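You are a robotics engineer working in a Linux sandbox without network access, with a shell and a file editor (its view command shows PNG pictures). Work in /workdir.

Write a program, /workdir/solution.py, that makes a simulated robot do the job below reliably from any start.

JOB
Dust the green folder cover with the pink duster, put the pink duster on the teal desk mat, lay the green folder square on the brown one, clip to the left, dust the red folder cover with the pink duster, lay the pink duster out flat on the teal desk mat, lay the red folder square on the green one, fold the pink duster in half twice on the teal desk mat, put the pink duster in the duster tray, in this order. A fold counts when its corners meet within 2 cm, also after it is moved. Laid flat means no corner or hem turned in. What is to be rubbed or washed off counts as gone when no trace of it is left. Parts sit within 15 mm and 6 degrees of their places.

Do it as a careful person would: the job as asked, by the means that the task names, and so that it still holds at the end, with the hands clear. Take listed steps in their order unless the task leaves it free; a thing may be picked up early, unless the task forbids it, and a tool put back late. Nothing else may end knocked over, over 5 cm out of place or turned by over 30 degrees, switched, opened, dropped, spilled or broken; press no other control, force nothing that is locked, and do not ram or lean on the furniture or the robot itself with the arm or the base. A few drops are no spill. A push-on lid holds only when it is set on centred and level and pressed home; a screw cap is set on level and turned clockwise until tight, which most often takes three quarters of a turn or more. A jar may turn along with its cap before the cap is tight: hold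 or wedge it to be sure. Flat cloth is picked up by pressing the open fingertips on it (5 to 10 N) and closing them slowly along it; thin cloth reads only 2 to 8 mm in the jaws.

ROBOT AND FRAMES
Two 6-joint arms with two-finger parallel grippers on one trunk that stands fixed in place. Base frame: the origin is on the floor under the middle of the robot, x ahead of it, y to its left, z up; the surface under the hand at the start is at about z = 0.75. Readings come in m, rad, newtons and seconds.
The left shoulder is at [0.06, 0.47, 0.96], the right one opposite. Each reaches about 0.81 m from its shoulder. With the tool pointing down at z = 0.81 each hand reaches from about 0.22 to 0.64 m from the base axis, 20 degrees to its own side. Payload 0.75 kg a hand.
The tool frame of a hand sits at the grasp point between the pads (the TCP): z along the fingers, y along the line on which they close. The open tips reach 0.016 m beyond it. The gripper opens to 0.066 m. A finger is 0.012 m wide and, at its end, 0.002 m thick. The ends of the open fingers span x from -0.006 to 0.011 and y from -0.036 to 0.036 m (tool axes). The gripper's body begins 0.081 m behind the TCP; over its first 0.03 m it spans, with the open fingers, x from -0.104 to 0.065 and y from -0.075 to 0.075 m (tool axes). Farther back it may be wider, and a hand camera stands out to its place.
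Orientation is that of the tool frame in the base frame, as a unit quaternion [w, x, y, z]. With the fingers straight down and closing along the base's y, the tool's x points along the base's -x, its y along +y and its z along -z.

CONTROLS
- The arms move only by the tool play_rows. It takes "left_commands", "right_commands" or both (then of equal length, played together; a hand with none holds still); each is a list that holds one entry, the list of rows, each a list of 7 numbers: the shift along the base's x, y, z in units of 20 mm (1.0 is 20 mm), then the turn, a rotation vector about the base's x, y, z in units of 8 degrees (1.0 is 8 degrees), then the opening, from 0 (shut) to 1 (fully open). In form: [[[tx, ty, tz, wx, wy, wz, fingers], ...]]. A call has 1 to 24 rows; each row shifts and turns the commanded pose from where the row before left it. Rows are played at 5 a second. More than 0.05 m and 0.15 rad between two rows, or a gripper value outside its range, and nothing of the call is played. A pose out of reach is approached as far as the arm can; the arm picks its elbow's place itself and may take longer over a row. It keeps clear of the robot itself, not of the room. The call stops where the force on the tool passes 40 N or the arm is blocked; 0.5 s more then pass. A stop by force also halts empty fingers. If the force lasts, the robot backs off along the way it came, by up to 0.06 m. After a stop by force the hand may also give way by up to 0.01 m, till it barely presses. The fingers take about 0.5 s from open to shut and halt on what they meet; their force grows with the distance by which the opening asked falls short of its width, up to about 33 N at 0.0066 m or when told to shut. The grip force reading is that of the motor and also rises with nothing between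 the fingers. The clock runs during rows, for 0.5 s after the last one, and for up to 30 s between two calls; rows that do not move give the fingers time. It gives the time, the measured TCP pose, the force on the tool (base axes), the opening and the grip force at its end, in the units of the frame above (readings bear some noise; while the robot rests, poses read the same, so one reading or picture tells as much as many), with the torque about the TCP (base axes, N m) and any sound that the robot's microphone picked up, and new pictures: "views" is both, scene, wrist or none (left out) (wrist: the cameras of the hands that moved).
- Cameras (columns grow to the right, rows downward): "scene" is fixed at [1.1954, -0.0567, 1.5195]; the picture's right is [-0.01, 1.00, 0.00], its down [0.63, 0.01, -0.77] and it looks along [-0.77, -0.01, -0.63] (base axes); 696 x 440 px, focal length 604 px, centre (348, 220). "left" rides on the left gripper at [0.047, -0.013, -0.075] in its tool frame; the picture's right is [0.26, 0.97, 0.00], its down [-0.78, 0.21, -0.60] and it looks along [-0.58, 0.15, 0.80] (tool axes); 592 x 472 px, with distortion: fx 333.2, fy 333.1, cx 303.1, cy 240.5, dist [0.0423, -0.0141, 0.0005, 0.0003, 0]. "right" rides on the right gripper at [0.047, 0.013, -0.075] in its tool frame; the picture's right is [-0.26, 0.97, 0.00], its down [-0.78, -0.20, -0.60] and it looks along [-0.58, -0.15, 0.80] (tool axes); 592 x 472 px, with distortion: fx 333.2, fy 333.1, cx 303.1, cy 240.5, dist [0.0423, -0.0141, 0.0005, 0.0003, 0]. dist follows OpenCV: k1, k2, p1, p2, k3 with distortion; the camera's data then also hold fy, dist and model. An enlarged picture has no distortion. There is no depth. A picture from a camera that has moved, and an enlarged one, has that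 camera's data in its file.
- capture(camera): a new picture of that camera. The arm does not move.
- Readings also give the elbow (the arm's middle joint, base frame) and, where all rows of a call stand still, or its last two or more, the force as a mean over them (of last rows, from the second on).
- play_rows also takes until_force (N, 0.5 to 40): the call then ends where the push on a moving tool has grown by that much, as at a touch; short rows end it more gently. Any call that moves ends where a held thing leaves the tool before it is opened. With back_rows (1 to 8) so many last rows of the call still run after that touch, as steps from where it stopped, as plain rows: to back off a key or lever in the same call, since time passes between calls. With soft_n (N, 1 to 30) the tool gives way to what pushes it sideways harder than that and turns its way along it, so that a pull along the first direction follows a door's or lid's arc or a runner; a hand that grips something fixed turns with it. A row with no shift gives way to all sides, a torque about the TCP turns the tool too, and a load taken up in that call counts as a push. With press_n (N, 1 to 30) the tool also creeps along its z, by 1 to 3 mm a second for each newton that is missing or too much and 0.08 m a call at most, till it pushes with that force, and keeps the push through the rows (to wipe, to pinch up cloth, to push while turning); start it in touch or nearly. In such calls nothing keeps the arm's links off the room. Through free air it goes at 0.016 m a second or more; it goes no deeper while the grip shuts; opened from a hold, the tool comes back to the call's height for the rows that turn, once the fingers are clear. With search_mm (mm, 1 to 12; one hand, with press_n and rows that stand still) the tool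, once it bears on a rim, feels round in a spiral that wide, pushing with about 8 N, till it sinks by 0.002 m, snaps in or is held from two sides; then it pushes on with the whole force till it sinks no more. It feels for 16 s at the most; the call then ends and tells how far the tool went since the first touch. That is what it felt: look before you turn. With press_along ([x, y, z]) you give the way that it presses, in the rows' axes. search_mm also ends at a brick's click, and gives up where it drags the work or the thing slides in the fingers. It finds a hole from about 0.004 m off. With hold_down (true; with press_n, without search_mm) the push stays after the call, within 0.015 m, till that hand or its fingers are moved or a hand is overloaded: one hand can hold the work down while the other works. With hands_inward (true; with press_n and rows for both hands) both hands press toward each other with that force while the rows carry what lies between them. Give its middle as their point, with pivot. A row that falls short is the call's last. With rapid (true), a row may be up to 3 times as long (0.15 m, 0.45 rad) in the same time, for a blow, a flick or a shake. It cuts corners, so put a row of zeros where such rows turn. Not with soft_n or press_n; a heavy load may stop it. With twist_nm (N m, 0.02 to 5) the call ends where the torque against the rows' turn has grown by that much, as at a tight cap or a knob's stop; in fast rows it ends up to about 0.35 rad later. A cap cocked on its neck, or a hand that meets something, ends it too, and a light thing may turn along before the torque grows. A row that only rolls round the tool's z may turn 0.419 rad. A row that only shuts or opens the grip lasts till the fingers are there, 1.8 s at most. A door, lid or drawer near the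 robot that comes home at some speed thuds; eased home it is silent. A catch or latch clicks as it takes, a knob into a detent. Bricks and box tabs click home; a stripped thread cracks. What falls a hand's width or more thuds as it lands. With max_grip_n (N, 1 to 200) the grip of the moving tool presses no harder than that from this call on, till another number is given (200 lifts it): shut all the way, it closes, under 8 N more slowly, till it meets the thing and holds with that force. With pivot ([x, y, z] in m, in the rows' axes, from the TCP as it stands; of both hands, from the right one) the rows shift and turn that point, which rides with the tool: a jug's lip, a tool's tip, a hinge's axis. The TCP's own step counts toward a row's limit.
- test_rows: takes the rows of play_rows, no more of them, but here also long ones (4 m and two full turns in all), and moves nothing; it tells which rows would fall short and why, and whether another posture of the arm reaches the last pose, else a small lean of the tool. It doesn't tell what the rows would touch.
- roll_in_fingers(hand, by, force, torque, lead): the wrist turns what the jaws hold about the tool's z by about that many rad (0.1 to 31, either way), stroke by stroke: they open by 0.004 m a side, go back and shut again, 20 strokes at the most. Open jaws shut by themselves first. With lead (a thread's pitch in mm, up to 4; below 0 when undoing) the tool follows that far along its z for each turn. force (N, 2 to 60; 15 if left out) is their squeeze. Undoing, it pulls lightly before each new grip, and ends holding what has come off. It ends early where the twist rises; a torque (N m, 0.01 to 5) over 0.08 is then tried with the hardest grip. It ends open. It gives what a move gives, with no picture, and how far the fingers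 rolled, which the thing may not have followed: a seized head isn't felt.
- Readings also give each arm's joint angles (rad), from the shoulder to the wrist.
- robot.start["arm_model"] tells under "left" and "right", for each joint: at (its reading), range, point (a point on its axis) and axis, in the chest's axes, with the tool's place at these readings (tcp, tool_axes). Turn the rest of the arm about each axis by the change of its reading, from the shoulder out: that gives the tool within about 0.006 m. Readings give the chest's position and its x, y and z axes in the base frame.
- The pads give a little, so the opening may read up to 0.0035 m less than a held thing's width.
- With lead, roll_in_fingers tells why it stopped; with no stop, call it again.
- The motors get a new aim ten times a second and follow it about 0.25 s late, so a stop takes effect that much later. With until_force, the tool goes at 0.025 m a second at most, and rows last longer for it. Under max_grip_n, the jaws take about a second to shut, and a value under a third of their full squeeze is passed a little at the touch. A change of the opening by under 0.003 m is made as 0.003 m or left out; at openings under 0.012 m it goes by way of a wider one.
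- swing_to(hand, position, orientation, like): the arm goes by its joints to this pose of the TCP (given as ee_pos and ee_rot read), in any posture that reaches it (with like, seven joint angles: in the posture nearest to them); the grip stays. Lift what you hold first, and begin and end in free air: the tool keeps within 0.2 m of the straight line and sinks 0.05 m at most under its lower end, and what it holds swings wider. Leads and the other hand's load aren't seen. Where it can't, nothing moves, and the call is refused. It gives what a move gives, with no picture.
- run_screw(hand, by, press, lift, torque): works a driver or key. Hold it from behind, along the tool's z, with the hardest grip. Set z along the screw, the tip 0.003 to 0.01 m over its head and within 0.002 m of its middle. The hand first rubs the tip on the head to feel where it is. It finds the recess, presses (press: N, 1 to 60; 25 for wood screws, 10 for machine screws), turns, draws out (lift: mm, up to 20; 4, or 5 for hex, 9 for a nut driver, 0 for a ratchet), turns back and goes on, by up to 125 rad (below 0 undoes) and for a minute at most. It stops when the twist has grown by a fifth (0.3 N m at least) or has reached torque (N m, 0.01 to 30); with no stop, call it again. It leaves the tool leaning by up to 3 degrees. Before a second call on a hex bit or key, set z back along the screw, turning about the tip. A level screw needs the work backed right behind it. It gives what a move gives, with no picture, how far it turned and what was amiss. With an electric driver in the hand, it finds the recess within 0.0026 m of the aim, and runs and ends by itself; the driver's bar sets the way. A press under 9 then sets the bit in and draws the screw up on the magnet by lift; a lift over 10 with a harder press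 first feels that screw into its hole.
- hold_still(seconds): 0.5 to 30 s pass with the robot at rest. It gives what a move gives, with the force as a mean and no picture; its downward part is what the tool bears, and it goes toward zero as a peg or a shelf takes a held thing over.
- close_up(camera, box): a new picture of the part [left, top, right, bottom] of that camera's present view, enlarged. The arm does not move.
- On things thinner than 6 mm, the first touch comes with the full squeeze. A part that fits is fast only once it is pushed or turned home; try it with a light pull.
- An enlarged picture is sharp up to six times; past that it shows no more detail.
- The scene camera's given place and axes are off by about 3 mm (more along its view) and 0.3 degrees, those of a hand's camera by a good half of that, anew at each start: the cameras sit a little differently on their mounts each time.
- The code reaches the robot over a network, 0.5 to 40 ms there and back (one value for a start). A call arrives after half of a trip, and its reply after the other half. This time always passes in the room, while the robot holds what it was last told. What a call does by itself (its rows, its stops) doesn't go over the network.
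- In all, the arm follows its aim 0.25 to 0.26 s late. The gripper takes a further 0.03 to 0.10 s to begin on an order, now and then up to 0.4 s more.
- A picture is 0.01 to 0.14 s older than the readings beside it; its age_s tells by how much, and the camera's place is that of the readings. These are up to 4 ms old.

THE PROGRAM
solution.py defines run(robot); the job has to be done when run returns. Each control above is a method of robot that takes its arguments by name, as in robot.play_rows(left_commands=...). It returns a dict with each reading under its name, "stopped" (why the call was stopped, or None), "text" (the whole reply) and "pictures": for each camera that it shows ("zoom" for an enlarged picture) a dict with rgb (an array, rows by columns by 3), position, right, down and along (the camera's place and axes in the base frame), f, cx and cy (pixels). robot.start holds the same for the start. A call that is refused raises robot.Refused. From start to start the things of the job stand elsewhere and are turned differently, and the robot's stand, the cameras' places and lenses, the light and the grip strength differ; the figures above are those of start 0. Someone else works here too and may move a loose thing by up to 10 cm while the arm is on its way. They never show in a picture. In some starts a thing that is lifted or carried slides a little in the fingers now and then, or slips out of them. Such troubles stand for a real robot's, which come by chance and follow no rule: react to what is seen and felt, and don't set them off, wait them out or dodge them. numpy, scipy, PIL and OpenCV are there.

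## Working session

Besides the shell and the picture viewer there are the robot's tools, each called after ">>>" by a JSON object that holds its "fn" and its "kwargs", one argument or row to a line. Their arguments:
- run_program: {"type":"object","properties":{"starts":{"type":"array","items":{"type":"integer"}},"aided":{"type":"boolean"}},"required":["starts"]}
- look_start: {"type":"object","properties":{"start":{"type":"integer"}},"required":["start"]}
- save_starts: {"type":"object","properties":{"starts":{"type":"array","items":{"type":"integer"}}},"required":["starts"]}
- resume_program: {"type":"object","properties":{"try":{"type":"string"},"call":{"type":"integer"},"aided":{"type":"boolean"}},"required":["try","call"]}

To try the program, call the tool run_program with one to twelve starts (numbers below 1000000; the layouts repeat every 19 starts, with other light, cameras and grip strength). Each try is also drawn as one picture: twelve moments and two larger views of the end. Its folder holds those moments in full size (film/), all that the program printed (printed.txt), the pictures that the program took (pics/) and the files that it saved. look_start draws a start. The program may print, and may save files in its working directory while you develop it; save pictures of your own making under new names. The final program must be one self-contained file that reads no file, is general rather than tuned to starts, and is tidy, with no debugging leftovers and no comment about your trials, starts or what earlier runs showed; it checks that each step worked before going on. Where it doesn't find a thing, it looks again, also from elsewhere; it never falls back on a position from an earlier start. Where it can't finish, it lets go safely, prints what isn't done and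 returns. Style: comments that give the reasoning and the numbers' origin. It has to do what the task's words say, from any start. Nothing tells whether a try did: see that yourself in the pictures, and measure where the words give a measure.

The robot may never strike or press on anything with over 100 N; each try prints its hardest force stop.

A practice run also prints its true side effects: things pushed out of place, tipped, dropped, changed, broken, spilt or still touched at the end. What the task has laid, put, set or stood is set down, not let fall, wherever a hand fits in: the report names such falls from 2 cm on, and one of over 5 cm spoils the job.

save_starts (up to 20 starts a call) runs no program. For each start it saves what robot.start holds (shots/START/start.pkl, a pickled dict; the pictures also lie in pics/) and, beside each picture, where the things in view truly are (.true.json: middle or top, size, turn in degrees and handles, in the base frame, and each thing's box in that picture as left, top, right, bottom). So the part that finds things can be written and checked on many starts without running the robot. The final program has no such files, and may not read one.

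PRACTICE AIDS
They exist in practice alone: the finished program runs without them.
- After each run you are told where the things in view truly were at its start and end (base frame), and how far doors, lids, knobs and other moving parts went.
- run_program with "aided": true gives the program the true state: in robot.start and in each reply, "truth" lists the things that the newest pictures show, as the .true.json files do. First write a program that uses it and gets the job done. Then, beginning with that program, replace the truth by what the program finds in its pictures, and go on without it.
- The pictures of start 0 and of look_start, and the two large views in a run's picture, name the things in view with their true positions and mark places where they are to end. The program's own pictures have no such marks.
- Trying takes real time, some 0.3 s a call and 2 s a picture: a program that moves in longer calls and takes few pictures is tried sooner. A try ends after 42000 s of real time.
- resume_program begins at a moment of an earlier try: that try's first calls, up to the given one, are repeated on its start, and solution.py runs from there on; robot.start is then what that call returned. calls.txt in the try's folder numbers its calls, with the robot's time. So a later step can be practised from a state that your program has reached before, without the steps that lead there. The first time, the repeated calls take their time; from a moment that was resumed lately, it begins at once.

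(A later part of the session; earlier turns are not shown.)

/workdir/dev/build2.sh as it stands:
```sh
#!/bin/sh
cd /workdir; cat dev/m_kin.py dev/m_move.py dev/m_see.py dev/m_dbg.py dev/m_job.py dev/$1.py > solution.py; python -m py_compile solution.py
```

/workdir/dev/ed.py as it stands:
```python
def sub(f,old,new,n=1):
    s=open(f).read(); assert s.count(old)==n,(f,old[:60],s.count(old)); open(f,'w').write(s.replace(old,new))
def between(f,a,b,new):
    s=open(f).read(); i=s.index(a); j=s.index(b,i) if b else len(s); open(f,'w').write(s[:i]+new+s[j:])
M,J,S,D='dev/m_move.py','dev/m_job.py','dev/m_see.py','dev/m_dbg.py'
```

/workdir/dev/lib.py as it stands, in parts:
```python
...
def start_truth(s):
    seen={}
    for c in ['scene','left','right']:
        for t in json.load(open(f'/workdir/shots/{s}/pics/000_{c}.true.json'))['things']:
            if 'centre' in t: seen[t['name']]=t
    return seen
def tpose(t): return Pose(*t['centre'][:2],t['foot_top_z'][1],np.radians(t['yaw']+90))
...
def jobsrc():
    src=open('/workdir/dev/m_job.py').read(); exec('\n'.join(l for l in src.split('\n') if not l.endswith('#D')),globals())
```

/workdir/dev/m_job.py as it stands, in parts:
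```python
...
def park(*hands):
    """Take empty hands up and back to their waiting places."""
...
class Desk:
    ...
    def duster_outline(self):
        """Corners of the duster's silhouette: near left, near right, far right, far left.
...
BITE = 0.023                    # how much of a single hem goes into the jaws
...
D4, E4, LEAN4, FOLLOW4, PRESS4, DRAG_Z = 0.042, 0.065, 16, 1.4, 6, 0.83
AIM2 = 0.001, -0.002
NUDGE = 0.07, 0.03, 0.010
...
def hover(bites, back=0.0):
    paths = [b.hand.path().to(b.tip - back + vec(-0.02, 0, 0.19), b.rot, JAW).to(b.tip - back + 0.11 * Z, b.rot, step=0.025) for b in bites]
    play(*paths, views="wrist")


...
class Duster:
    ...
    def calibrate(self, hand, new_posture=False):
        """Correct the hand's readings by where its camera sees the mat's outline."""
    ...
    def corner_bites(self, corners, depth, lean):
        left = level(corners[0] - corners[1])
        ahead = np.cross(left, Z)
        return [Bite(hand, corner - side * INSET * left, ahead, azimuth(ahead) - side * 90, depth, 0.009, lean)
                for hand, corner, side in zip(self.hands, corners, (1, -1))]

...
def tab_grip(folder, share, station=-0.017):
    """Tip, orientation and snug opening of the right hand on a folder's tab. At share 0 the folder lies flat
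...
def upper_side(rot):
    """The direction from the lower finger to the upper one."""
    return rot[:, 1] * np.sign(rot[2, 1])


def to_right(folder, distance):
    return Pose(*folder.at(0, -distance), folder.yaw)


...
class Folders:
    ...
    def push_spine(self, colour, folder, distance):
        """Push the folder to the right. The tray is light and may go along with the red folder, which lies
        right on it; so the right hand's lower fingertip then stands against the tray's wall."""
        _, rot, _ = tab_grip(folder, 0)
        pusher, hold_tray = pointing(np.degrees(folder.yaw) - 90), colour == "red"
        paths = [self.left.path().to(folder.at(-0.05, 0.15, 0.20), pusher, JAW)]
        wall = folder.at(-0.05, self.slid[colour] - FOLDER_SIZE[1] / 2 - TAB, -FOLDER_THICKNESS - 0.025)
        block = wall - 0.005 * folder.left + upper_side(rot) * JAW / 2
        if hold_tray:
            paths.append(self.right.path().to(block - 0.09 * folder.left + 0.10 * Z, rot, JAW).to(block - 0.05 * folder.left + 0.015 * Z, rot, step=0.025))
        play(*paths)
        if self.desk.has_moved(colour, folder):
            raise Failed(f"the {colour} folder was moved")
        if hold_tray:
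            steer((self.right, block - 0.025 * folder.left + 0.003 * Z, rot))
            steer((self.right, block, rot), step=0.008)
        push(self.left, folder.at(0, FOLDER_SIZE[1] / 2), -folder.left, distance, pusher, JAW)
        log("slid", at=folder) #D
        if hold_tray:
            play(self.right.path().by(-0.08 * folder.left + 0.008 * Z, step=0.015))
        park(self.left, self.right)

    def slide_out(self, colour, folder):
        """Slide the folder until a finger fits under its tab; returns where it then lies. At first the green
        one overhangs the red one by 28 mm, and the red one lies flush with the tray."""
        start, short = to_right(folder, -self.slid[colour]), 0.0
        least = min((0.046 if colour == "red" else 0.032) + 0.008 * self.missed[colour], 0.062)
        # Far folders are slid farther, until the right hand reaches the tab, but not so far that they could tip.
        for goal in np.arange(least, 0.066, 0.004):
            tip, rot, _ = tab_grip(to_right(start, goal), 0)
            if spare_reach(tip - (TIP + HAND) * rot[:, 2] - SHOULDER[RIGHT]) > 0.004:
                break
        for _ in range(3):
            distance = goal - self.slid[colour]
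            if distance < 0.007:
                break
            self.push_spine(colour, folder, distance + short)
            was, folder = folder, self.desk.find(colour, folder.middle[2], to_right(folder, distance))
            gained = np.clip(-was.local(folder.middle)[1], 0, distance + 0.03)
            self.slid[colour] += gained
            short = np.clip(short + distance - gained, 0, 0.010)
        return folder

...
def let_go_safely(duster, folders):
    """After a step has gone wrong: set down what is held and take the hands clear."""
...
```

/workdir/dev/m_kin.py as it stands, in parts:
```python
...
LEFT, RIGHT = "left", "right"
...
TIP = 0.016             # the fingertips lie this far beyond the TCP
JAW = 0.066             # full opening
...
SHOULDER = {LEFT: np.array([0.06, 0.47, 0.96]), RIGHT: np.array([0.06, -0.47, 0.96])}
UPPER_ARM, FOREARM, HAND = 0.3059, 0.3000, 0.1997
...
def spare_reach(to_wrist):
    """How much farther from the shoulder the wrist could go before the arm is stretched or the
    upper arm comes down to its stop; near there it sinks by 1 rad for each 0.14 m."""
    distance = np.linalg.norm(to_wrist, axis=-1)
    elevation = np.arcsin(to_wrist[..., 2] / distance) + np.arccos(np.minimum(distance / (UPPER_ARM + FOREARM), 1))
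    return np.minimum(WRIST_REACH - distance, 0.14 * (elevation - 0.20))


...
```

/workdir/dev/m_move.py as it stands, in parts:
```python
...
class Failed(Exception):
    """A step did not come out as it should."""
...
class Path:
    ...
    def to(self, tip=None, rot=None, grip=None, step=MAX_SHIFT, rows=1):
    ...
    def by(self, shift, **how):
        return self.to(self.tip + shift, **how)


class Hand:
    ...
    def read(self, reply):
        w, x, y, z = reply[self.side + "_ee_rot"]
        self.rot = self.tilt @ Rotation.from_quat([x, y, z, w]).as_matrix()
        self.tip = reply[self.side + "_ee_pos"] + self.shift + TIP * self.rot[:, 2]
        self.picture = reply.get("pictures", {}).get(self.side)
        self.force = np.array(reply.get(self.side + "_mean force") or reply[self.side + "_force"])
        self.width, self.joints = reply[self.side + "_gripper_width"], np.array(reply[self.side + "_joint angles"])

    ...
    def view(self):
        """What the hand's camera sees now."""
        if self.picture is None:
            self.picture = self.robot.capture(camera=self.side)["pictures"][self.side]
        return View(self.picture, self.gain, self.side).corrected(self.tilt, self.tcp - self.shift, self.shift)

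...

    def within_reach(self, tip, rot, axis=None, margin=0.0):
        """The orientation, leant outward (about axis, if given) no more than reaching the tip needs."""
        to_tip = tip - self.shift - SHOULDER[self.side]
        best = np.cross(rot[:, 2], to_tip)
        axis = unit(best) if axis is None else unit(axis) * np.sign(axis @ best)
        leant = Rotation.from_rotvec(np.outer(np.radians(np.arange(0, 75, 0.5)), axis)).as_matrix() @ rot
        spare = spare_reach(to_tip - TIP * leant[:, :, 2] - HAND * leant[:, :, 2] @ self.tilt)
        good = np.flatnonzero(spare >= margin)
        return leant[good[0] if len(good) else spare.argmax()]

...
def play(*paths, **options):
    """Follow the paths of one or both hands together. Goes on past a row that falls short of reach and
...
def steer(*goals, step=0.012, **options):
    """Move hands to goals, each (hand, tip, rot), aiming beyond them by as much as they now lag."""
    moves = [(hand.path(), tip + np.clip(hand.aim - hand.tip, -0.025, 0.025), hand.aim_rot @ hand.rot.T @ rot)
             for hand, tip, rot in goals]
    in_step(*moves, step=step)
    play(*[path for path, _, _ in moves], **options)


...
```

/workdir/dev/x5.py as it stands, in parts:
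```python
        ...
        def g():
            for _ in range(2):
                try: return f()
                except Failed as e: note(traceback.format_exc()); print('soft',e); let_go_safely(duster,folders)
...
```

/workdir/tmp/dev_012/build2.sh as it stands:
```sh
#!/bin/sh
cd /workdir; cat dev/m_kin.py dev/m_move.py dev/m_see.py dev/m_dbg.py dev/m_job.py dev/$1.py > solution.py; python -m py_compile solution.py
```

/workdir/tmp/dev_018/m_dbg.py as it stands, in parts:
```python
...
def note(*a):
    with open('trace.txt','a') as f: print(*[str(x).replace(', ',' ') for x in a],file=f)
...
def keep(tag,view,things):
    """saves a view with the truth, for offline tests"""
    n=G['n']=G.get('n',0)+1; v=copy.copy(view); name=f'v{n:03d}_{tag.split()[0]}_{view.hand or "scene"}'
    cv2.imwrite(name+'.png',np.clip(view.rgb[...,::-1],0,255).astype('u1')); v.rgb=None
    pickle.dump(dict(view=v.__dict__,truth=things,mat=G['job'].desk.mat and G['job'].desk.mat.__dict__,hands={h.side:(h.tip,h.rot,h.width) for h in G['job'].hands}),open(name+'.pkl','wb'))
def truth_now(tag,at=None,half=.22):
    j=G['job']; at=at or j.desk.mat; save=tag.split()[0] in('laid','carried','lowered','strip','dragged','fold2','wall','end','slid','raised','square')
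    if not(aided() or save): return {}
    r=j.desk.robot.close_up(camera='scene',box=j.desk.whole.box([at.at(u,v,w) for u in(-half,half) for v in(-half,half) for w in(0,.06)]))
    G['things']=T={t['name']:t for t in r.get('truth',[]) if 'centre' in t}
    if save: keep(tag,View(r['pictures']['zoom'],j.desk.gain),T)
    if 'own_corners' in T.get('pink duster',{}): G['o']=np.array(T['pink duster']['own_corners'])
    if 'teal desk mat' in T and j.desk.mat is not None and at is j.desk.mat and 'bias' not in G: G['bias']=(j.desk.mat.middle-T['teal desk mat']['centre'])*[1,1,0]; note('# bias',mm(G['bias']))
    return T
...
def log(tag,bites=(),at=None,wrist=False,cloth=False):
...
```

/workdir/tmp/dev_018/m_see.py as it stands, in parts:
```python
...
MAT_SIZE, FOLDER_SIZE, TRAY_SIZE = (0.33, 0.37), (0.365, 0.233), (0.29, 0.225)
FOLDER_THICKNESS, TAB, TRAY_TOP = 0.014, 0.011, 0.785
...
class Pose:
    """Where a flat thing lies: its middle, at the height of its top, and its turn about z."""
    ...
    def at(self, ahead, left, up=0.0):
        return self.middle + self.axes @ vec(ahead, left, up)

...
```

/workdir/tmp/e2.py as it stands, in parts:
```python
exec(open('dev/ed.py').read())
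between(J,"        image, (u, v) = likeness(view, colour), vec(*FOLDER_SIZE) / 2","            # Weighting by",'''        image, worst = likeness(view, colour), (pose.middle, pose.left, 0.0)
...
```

```bash
cd /workdir && cat dev/x5.py dev/xf.py dev/fake.py dev/lib.py tmp/b1.py tmp/r1.py tmp/s.py; ls runs | tail -15; cat dev/foldsum.py
```

```text
def choose(steps,duster,folders):
    k=layout(duster.desk.robot)
    n={1:0,2:1,3:2,4:3,5:4,7:5,9:6,10:7,12:8,13:9,15:10,16:11}.get(k,k)
    globals().update(NUDGE=[(.07,.03,.010),(.09,.03,.014)][n%2])
    note('# variant',k,NUDGE)
    def even_up(corner,across):
        ahead=np.cross(across,Z)
        for i in range(3):
            duster.look_at_packet(corner,across); o=G['o']; d=(o[2]-.003*ahead+.001*across-o[3])*[1,1,0]
            if i==2 or np.linalg.norm(d)<.005: break
            note('# nudge',mm([d@ahead,d@across])); duster.nudge(corner,across,d)
    duster.even_up=even_up
    steps={a:b for a,b in steps.items() if not a.startswith('dust') and a not in('put the duster on the mat','lay the duster out flat')}
    def cal():
        hover(duster.corner_bites(duster.desk.duster_outline()[0],BITE,9)); [duster.calibrate(h) for h in duster.hands]; park(*duster.hands)
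    S=list(steps.items()); steps=dict(S[:2]+[('cal',cal)]+S[2:])
    def soft(f):
        def g():
            for _ in range(2):
                try: return f()
                except Failed as e: note(traceback.format_exc()); print('soft',e); let_go_safely(duster,folders)
        return g
    for a in steps:
        if 'folder' in a: steps[a]=soft(steps[a])
    return steps

def choose(steps,duster,folders):
    def soft(f):
        def g():
            try: f()
            except Failed as e: print('  soft',e); let_go_safely(duster,folders)
        return g
    def sq():
        d=duster.desk; g=d.find('green',GREEN_TOP); keepf,keepp=d.find,d.protrusion; st=Pose(.48,-.425,.778,0); folders.stack_top=st
        L=[(st.at(0,.13),Y,.015),(st.at(0,-.15),-Y,.03),(st.at(-.2,0),-X,.02),(st.at(.2,0),X,.02)]
        d.find=lambda c,h,n=None:n; d.protrusion=lambda c,p:L.pop() if L else keepp(c,p)
        try: folders.square('green','brown')
        finally: d.find,d.protrusion=keepf,keepp
    def one(h):
        duster.take_near_corners(); duster.hold_aside(); h.width=0; h.holding=False; raise Slipped('x')
    steps=dict(steps,a=lambda:one(duster.left),b=lambda:one(duster.right),c=lambda:(globals().update(find_hem=lambda *a:(0.,1.)),setattr(duster.desk.robot,'minw',.005),duster.second_fold([duster.desk.mat.at(-.13,.145),duster.desk.mat.at(-.13,-.145)]),duster.nudge(duster.desk.mat.at(-.13,-.05),Y,.008*X),setattr(duster.desk.robot,'minw',.01)),e=sq,
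      d=lambda:(setattr(duster,'packet',(duster.desk.mat.at(-.13,-.145),Y)),duster.into_tray(folders.tray)))
    steps.pop("put the duster in the tray")
    return {k:soft(f) for k,f in steps.items()}
# dry run of solution.py against a kinematic stand-in, only to catch coding errors and reach problems
import sys,pickle,json,os,glob,numpy as np
from scipy.spatial.transform import Rotation as Ro
sys.path.insert(0,'/workdir'); os.makedirs('/tmp/fake',exist_ok=True); os.chdir('/tmp/fake')
for f in glob.glob('*'): os.remove(f)
class Fake:
    class Refused(Exception): pass
    def __init__(s,n):
        s.start=pickle.load(open(f'/workdir/shots/{n}/start.pkl','rb')); s.start['truth']=sum([json.load(open(f'/workdir/shots/{n}/pics/000_{c}.true.json'))['things'] for c in('scene','left','right')],[])
        s.start['truth']+=[dict(name='duster tray',centre=list(np.array([t for t in s.start['truth'] if t['name']=='green folder' and 'centre' in t][0]['centre'])+[0,.012,0]),yaw=-90,tilt=0)]
        s.r=dict(s.start); s.r.update(stopped=None,text='')
    def play_rows(s,left_commands=None,right_commands=None,**o):
        for h,c in(('left',left_commands),('right',right_commands)):
            if not c: continue
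            assert 1<=len(c[0])<=24; json.dumps(c)
            for row in c[0]:
                row=np.array(row); assert np.isfinite(row).all() and np.linalg.norm(row[:3])<=2.5 and np.linalg.norm(row[3:6])*np.radians(8)<=.15
                s.r[h+'_ee_pos']=list(s.r[h+'_ee_pos']+row[:3]*.02); q=np.array(s.r[h+'_ee_rot'])
                s.r[h+'_ee_rot']=list((Ro.from_rotvec(row[3:6]*np.radians(8))*Ro.from_quat(q[[1,2,3,0]])).as_quat()[[3,0,1,2]]); s.r[h+'_gripper_width']=max(row[6]*.066,getattr(s,"minw",.010))
                check(s,h)
        s.r['time_s']+=.5+.2*len((left_commands or right_commands)[0]); return dict(s.r)
    def swing_to(s,hand,position,orientation,like):
        assert len(like)==7; json.dumps([position,orientation,like]); s.r[hand+'_ee_pos']=position; s.r[hand+'_ee_rot']=orientation; return dict(s.r)
    def capture(s,**k): return dict(s.r)
    def hold_still(s,**k): return dict(s.r)
    def close_up(s,**k): return dict(s.r,pictures={'zoom':s.start['pictures'][k['camera']]})
import solution
def check(s,h):
    q=s.r[h+'_ee_rot']; Rm=Ro.from_quat([q[1],q[2],q[3],q[0]]).as_matrix(); p=np.array(s.r[h+'_ee_pos']); j=solution.inverse(h,p,Rm)
    d=np.linalg.norm(p-solution.HAND*Rm[:,2]-solution.SHOULDER[h]); bad=[i for i in range(6) if not solution.JOINT_LOW[i]+.03<j[i]<solution.JOINT_HIGH[i]-.03]
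    if d>.597 or bad or abs(j[4])<.3:
        f=sys._getframe(); names=[]
        while f: names.append(f.f_code.co_name); f=f.f_back
        k=(h[0],([n for n in names if (hasattr(solution.Duster,n) or hasattr(solution.Folders,n) or n in('push','park','inspect')) and n!='rub_along']+['?'])[0],'far' if d>.597 else str(bad)); s.bad.setdefault(k,(np.round(p,2).tolist(),np.round(j,1).tolist()))
for n in sys.argv[1:]:
    f=Fake(int(n)); f.bad={}; solution.run(f); print(n,'t',round(f.r['time_s'])); [print('   ',k,v) for k,v in f.bad.items()]
import pickle,json,glob,sys
for part in ('m_kin','m_move','m_see'): exec(open(f'/workdir/dev/{part}.py').read())
np.set_printoptions(precision=1,suppress=True,linewidth=200)
def loadpic(f):
    p=json.load(open(f[:-4]+'.json')); p['rgb']=cv2.imread(f)[...,::-1].copy(); return p
def start_truth(s):
    seen={}
    for c in ['scene','left','right']:
        for t in json.load(open(f'/workdir/shots/{s}/pics/000_{c}.true.json'))['things']:
            if 'centre' in t: seen[t['name']]=t
    return seen
def tpose(t): return Pose(*t['centre'][:2],t['foot_top_z'][1],np.radians(t['yaw']+90))
def err(p,t): return np.r_[(p.middle-t.middle)[:2]*1000,np.degrees(p.yaw-t.yaw)]
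def draw(im,view,pose,shape,col=(255,255,0)):
    for u,v in view.pixels(pose.middle+shape[0]@pose.axes.T): cv2.circle(im,(int(round(u)),int(round(v))),1,col,-1)
def sheet(ims,cols,f='/workdir/tmp/a.png',k=1):
    ims=[cv2.resize(np.ascontiguousarray(i).astype('u1'),None,fx=k,fy=k,interpolation=cv2.INTER_AREA) for i in ims]
    h=max(i.shape[0] for i in ims); w=max(i.shape[1] for i in ims); W=np.zeros((h*((len(ims)+cols-1)//cols),w*cols,3),'u1')
    for n,i in enumerate(ims): W[n//cols*h:n//cols*h+i.shape[0],n%cols*w:n%cols*w+i.shape[1]]=i if i.ndim==3 else i[...,None]
    cv2.imwrite(f,W[...,::-1])
def loadv(f):
    d=pickle.load(open(f[:-4]+'.pkl','rb')); v=View.__new__(View); v.__dict__.update(d['view']); v.rgb=np.float32(cv2.imread(f)[...,::-1]); return v,d
def jobsrc():
    src=open('/workdir/dev/m_job.py').read(); exec('\n'.join(l for l in src.split('\n') if not l.endswith('#D')),globals())
exec(open('/workdir/dev/lib.py').read()); jobsrc()
ims=[]
for d in sorted(glob.glob('runs/01[89]_*')):
    out=[]
    for f in sorted(glob.glob(d+'/v*_raised_scene.png')):
        v,D=loadv(f); tip,rot,w=D['hands']['right']
        if w<.009: continue
        T=D['truth']; n=max((k for k in T if k in('green folder','red folder')),key=lambda k:T[k]['tilt']); t=T[n]; col=n.split()[0]
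        bias=(D['mat']['middle']-T['teal desk mat']['centre'])*[1,1,0] if 'teal desk mat' in T else 0
        A=turn(Z,np.radians(t['yaw']+90))@turn(X,-np.radians(t['tilt'])); edge=t['centre']+A@vec(0,-.122,.007)
        loc=(tip-bias-edge)@A
        u,s=np.meshgrid(np.arange(-.05,.04,.0007),np.arange(-.02,.085,.0007),indexing='ij')
        P=edge+bias+np.stack([u,s,0*u],-1)@A.T
        im=np.stack([v.sample(v.rgb[...,c],P) for c in range(3)],-1); L=v.sample(likeness(v,col),P)
        rows=(np.abs(u[:,0]-loc[0])<.02); dark=(L[rows]<.5); 
        deep=s[0][np.flatnonzero(dark.sum(0)>=4)].max() if (dark.sum(0)>=4).any() else np.nan
        out.append(f"{col[0]} read{loc[1]*1000:3.0f} z{loc[2]*1000+7:3.0f} true{deep*1000:3.0f}"); im=np.nan_to_num(im).copy(); im[:,28]=255; ims.append(im[::-1,::-1])
    print(d[5:8],d[-4:],int(d[-4:])%19,' | '.join(out),v.position.round(1))
sheet(ims,10)
exec(open('/workdir/dev/lib.py').read()); jobsrc()
for d in sorted(glob.glob('runs/018_*'))[:12:2]:
    v,D=loadv(sorted(glob.glob(d+'/v*_over2_right.png'))[0]); mat=Pose(*D['mat']['middle'],D['mat']['yaw'])
    tip,rot,w=D['hands']['right']; c=np.array(D['truth']['pink duster']['own_corners'])[1]
    out=[]
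    for off in [(0,0,0),(-.04,0,.04),(-.06,-.04,.04),(-.03,-.06,.06),(0,-.06,.06),(-.06,-.08,.08)]:
        u=v.corrected(shift=vec(*off)); about=tip+off-TIP*rot[:,2]
        P,N=silhouette(u,mat,MAT_OUTLINE,.004); ok=np.isfinite(u.sample(without_fingers(np.ones(v.rgb.shape[:2],'f4'),'right'),P))
        P,N=P[ok],N[ok]; uv=u.pixels(P); al=u.pixels(P+.001*np.cross(Z,N))-uv; ac=al[:,::-1]*(1,-1); ac/=np.linalg.norm(ac,axis=1,keepdims=True)
        J=np.array([((u.corrected(turn(e[3:],1),about,e[:3]).pixels(P)-uv)*ac).sum(1)/1e-4 for e in np.eye(6)*1e-4]).T
        C=np.linalg.inv(J.T@J/16+np.diag(1/np.repeat((.004,.06),3)**2)); out.append(f"{ok.sum():3d}:"+str(np.degrees(np.sqrt(np.diag(C))[3:]).round(1)))
    print(d[-4:],*out)
exec(open('/workdir/dev/lib.py').read())
# usage: s.py cols scale file...
fs=sum([sorted(glob.glob(a)) for a in sys.argv[3:]],[]); print([f.split('/')[1][-4:]+f.split('/')[-1][:12] for f in fs])
sheet([cv2.imread(f)[...,::-1] for f in fs],int(sys.argv[1]),k=float(sys.argv[2]))
018_start3012
018_start3015
018_start3017
019_start4009
019_start4011
019_start4012
019_start4015
019_start4016
019_start4017
019_start4019
019_start4020
019_start4022
019_start4023
019_start4026
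019_start4027
import re,glob,sys,numpy as np
# corners relative to bottom-right (c2) in the strip's axes (ahead, across) for each stage
for f in sorted(glob.glob(f'runs/{sys.argv[1]}_*/trace.txt')):
    t=open(f).read(); L=t.split('### fold the duster twice')
    if len(L)<2: continue
    v=re.search(r'# variant (.*)',t); a=re.findall(r'across \[\s*(\S+)\s+(\S+)\s*\] corner \[(.*)\]',t)
    R=np.eye(2); ref=None
    if a: c=np.array(a[0][:2],float); R=np.array([[c[1],-c[0]],c]); ref=np.array(a[0][2].split(),float)
    print(f[14:18],v and v[1],'yaw',round(np.degrees(np.arctan2(R[0,1],R[0,0]))))
    for l in '\n'.join(L[1:]).split('\n'):
        m=re.match(r'## (\w+) (\[\[.*\]\])',l)
        if m and m[1] in sys.argv[2].split(','):
            o=np.array([[int(x) for x in r.split()] for r in re.findall(r'\[([-\d ]+)\]',m[2])])
            g=max(np.linalg.norm((a-b)[:2]) for a in o for b in o); Q=np.eye(2) if m[1] in('end','in','wall') else R
            r=lambda d:'%3d %3d'%tuple(np.round(Q@d[:2]))
            if g>100: print(f"  {m[1]:8} L top-bot {r(o[0]-o[3])} R top-bot {r(o[1]-o[2])}")
            else: print(f"  {m[1]:8} c1 {r(o[1]-o[2])} c0 {r(o[0]-o[2])} c3 {r(o[3]-o[2])} gap {g:2.0f} z",*(o[[1,0,3],2]-o[2,2]),'' if ref is None or Q is not R else ' c2 '+r(o[2,:2]-ref))
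        elif len(sys.argv)>3 and re.match(sys.argv[3],l) or 'Failed:' in l or 'Blocked:' in l: print('    ',l[:44])
```

```bash
cd /workdir && rm -rf tmp/dev_019 && cp -r dev tmp/dev_019 && cat > tmp/reach1.py <<'EOF'
exec(open('/workdir/dev/lib.py').read()); jobsrc()
for s in range(19):
    T=start_truth(s); g=tpose(T['green folder']); r=tpose(T['red folder']) if 'red folder' in T else None
    if r is None: r=Pose(*g.at(0,.028)[:2],.799,g.yaw)
    def sp(tip,rot): return spare_reach(tip-(TIP+HAND)*rot[:,2]-SHOULDER[RIGHT])*1000
    out=[]
    for f,sl in((g,(.032,.066)),(r,(.046,.066,.08,.09,.10))):
        out.append([int(sp(*tab_grip(to_right(f,d),0)[:2])) for d in sl])
    rot=tab_grip(r,0)[1]; bl=[]
    for st in(-.05,-.08,-.11):
        wall=r.at(st,-FOLDER_SIZE[1]/2-TAB,-FOLDER_THICKNESS-.025); bl.append(int(sp(wall-.005*r.left+upper_side(rot)*JAW/2,rot)))
    print(s,(g.middle[:2]*1000).round(),round(np.degrees(g.yaw)),out,bl)
EOF
python tmp/reach1.py; python dev/foldsum.py 019 inspect,end | head -70
```

```text
0 [444. 249.] -2 [[26, 38], [17, 25, 30, 33, 37]] [20, 27, 32]
1 [444. 271.] 4 [[7, 21], [-3, 7, 13, 17, 21]] [4, 15, 23]
2 [463. 272.] 1 [[3, 20], [-7, 4, 11, 16, 19]] [0, 10, 19]
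3 [436. 216.] 5 [[31, 40], [23, 30, 34, 36, 39]] [30, 38, 45]
4 [386. 151.] -2 [[68, 75], [60, 65, 68, 70, 72]] [63, 67, 70]
5 [399. 188.] 0 [[54, 63], [47, 52, 55, 58, 60]] [50, 55, 59]
6 [411. 171.] -1 [[57, 65], [49, 54, 58, 60, 62]] [53, 58, 62]
7 [458. 252.] 1 [[16, 29], [7, 16, 21, 25, 28]] [12, 21, 28]
8 [439. 227.] 4 [[27, 38], [20, 26, 31, 34, 36]] [26, 34, 41]
9 [451. 164.] 5 [[42, 49], [35, 40, 43, 45, 47]] [43, 50, 57]
10 [385. 102.] 1 [[75, 81], [68, 72, 74, 76, 77]] [73, 77, 81]
11 [504. 257.] 0 [[-7, 11], [-21, -4, 3, 8, 12]] [-9, 4, 15]
12 [481. 257.] 2 [[1, 17], [-9, 2, 9, 13, 17]] [0, 11, 21]
13 [499. 256.] 0 [[-3, 14], [-15, -1, 6, 10, 15]] [-5, 7, 17]
14 [402. 167.] 0 [[59, 67], [52, 56, 60, 62, 64]] [55, 60, 64]
15 [439. 226.] 2 [[31, 41], [23, 30, 34, 37, 40]] [28, 35, 42]
16 [424. 273.] 1 [[18, 32], [9, 18, 24, 27, 31]] [12, 21, 27]
17 [491. 262.] 0 [[-2, 15], [-15, 0, 6, 11, 15]] [-6, 6, 16]
18 [459. 271.] 3 [[2, 18], [-8, 3, 10, 14, 18]] [0, 11, 20]
4009 0 (0.07 0.03 0.01) yaw 18
  inspect  c1  -1  -6 c0  -3 -12 c3  -7  -2 gap 12 z 6 12 18  c2  -2   5
  end      c1   1  -5 c0  -4 -12 c3  -6  -1 gap 13 z 5 12 19 
4011 2 (0.09 0.03 0.014) yaw 17
  inspect  c1   2  -8 c0   7 -16 c3  14  -8 gap 17 z 4 9 22  c2  -6  13
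  inspect  c1 -11  -1 c0 -14  -8 c3 -12   2 gap 16 z 4 9 20  c2  -9  15
  inspect  c1  -9  -2 c0 -12  -9 c3 -10   0 gap 15 z 5 10 21  c2  -8  15
  end      c1  -4  -3 c0 -10 -10 c3  -7   1 gap 14 z 5 12 20 
4012 3 (0.07 0.03 0.01) yaw 11
  inspect  c1  -3  -6 c0  -3 -20 c3   1 -11 gap 20 z 5 8 19  c2   4   4
  inspect  c1  -3  -5 c0  -8 -16 c3  -5  -4 gap 18 z 5 9 18  c2   4   4
  inspect  c1  -3  -5 c0  -9 -16 c3  -8  -4 gap 19 z 5 9 18  c2   4   5
  end      c1   3  -6 c0  -2 -18 c3  -3  -3 gap 18 z 5 9 18 
4015 6 (0.07 0.03 0.01) yaw 1
  inspect  c1   0  -6 c0   2 -18 c3   6 -11 gap 18 z 5 10 22  c2  -2  10
  inspect  c1  -2  -4 c0  -3 -14 c3   0  -7 gap 14 z 5 10 20  c2  -2  10
  inspect  c1  -3  -5 c0  -8 -13 c3  -6  -5 gap 15 z 5 10 20  c2  -2  11
  end      c1  -1  -5 c0  -7 -11 c3  -3   0 gap 13 z 5 11 19 
4016 7 (0.09 0.03 0.014) yaw 18
  inspect  c1  -4  -7 c0 -13 -17 c3  -5 -12 gap 21 z 4 7 17  c2   1  11
  inspect  c1  -2  -8 c0 -20 -14 c3 -19  -9 gap 25 z 5 2 12  c2   1  11
  inspect  c1   1  -7 c0 -19 -15 c3 -13 -11 gap 24 z 5 1 14  c2   7  12
  end      c1   2 -14 c0 -20 -14 c3 -16  -9 gap 24 z 2 2 13 
4017 8 (0.07 0.03 0.01) yaw 19
  inspect  c1   2  -6 c0   4 -15 c3   5  -4 gap 16 z 5 12 20  c2  -2   8
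  inspect  c1   0  -6 c0  -8 -13 c3 -13   3 gap 17 z 5 11 16  c2  -2   8
  inspect  c1   3  -6 c0  -3 -14 c3  -7  -1 gap 14 z 4 11 17  c2  -2   7
  end      c1   5  -5 c0  -3 -12 c3  -7   0 gap 13 z 3 10 17 
4019 10 (0.09 0.03 0.014) yaw 3
  inspect  c1   0 -12 c0  -9 -21 c3  -4 -23 gap 23 z 1 10 18  c2   1  14
  inspect  c1   4 -11 c0  -8 -13 c3   1 -12 gap 15 z 2 9 19  c2   1  15
  inspect  c1   3 -10 c0 -11  -8 c3  -6  -9 gap 15 z 2 7 17  c2   1  15
  end      c1  -1  -8 c0 -17  -5 c3 -14  -7 gap 18 z 4 6 16 
4020 11 (0.09 0.03 0.014) yaw 0
     <run_path>.Blocked: stopped in row 3 (left h
     <run_path>.Blocked: stopped in row 3 (left h
     <run_path>.Blocked: stopped in row 5 (left h
     <run_path>.Blocked: stopped in row 2 (left h
4022 13 (0.09 0.03 0.014) yaw 18
  inspect  c1   2  -6 c0   3 -18 c3  10 -11 gap 18 z 4 7 18  c2  -3   7
  inspect  c1   1  -6 c0  -5 -16 c3  -5  -5 gap 17 z 4 10 18  c2  -5   8
  inspect  c1   2  -6 c0  -6 -16 c3  -7  -5 gap 17 z 4 9 18  c2  -5   8
     <run_path>.Failed: the tray was not found
     <run_path>.Failed: the tray was not found
     <run_path>.Failed: the tray was not found
     <run_path>.Blocked: stopped in row 5 (left h
4023 14 (0.07 0.03 0.01) yaw 0
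     <run_path>.Blocked: stopped in row 2 (right 
     <run_path>.Blocked: stopped in row 14 (left 
     <run_path>.Failed: the duster's corners coul
     <run_path>.Failed: the duster's corners coul
4026 17 (0.09 0.03 0.014) yaw 18
  inspect  c1   0  -9 c0 -12 -17 c3  -8 -11 gap 21 z 4 9 16  c2  -3  10
  inspect  c1   1  -9 c0 -16 -17 c3 -10 -11 gap 23 z 4 8 15  c2  -3  11
  inspect  c1   3  -9 c0 -15 -17 c3  -8 -11 gap 23 z 3 6 15  c2   3  12
  end      c1   6  -8 c0 -11 -11 c3  -6   3 gap 17 z 3 6 16 
4027 18 (0.07 0.03 0.01) yaw 19
  inspect  c1  -4 -10 c0   2 -11 c3   6  -6 gap 12 z 4 11 17  c2   0  12
  inspect  c1  -7  -8 c0  -3  -9 c3  -2  -3 gap 11 z 4 11 17  c2  -1  12
  end      c1   4 -10 c0   0 -13 c3  -3  -7 gap 13 z 4 12 19 
```

```bash
cd /workdir && cat > tmp/e1.py <<'EOF'
exec(open('dev/ed.py').read())
sub(J,"AIM2 = 0.001, -0.002","AIM2 = 0.001, 0.006")
# far layouts
sub(J,'''        wall = folder.at(-0.05, self.slid[colour] - FOLDER_SIZE[1] / 2 - TAB, -FOLDER_THICKNESS - 0.025)
        block = wall - 0.005 * folder.left + upper_side(rot) * JAW / 2
''','''        for station in (-0.05, -0.08, -0.11):
            wall = folder.at(station, self.slid[colour] - FOLDER_SIZE[1] / 2 - TAB, -FOLDER_THICKNESS - 0.025)
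            block = wall - 0.005 * folder.left + upper_side(rot) * JAW / 2
            if self.right.reaches(block, rot):
                break
''')
sub(J,'''        # Far folders are slid farther, until the right hand reaches the tab, but not so far that they could tip.
        for goal in np.arange(least, 0.066, 0.004):
            tip, rot, _ = tab_grip(to_right(start, goal), 0)
            if spare_reach(tip - (TIP + HAND) * rot[:, 2] - SHOULDER[RIGHT]) > 0.004:
                break
''','''        # Far folders are slid farther, until the right hand reaches the tab, but their middle stays
        # 3 cm inside what they lie on, so that they cannot tip.
        for goal in np.arange(least, 0.098 if colour == "red" else 0.070, 0.004):
            if self.right.reaches(*tab_grip(to_right(start, goal), 0)[:2]):
                break
''')
sub(M,'''    def within_reach(self, tip''','''    def reaches(self, tip, rot):
        """Whether the pose is within reach, with enough to spare for aiming beyond it."""
        return spare_reach(tip - (TIP + HAND) * rot[:, 2] - SHOULDER[self.side]) > 0.012

    def within_reach(self, tip''')
sub(D,"'slid','raised','square')","'slid','raised','square','tab')")
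EOF
python tmp/e1.py && cat > dev/x6.py <<'EOF'


def choose(steps,duster,folders):
    def pick(colour, folder):
        self=folders
        hand, aim = self.right, to_right(folder, -0.005 * self.missed[colour])
        tip, rot, snug = tab_grip(aim, 0)
        back = -rot[:, 2]
        def save(tag): keep(tag,hand.view(),dict(G.get('things',{}),folder=folder.__dict__,colour=colour,goal=tip))
        truth_now('x',folder)
        play(hand.path().to(tip + 0.10 * back + 0.07 * Z, rot, snug + 0.019),views='wrist'); save('V1')
        play(hand.path().to(tip + 0.10 * back, rot, step=0.025),views='wrist'); save('V2')
        steer((hand, tip + 0.06 * back, rot), step=0.015); save('V3')
        steer((hand, tip + 0.02 * back, rot), step=0.012)
        steer((hand, tip, rot), step=0.010); save('V4')
        log("tab", at=folder) #D
        path, lag = hand.path().to(grip=snug, rows=2), np.clip(hand.aim - hand.tip, -0.012, 0.012)
        for share in np.linspace(0, 1, 8)[1:]:
            tip, rot, snug = tab_grip(aim, share)
            path.to(tip + lag + 0.010 * Z, rot, snug - 0.004, step=0.015)
        self.taken_from = folder
        play(path.to(grip=0).to(rows=3), max_grip_n=200)
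        log("raised", at=folder); save('V5')
        if not 0.009 < hand.width < 0.020:
            self.missed[colour] += 1
            raise Failed(f"the {colour} folder is not in the jaws")
        hand.holding = True
        play(hand.path().by(0.055 * Z - 0.015 * folder.left, step=0.02))
    folders.pick=pick
    def cal():
        hover(duster.corner_bites(duster.desk.duster_outline()[0],BITE,9)); [duster.calibrate(h) for h in duster.hands]; park(*duster.hands)
    S=list(steps.items()); steps=dict(S[:2]+[('cal',cal)]+[s for s in S if 'folder' in s[0]])
    def soft(f):
        def g():
            try: return f()
            except Failed as e: note(traceback.format_exc()); print('soft',e); let_go_safely(duster,folders)
        return g
    return {a:soft(f) for a,f in steps.items()}
EOF
sh dev/build2.sh x6 && python dev/fake.py 11 13 2>&1 | tail
```

```text
soft the green folder is not on the stack
soft the red folder was not found
Done.
11 t 131
soft the green folder is not on the stack
soft the red folder was not found
Done.
13 t 132
    ('r', 'pick', '[]') ([0.49, 0.14, 0.81], [0.9, 1.2, 0.9, 1.9, 0.3, -0.7])
    ('r', 'pick', '[1]') ([0.49, 0.15, 0.8], [0.9, 1.2, 0.8, 2.2, 0.3, -1.0])
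```

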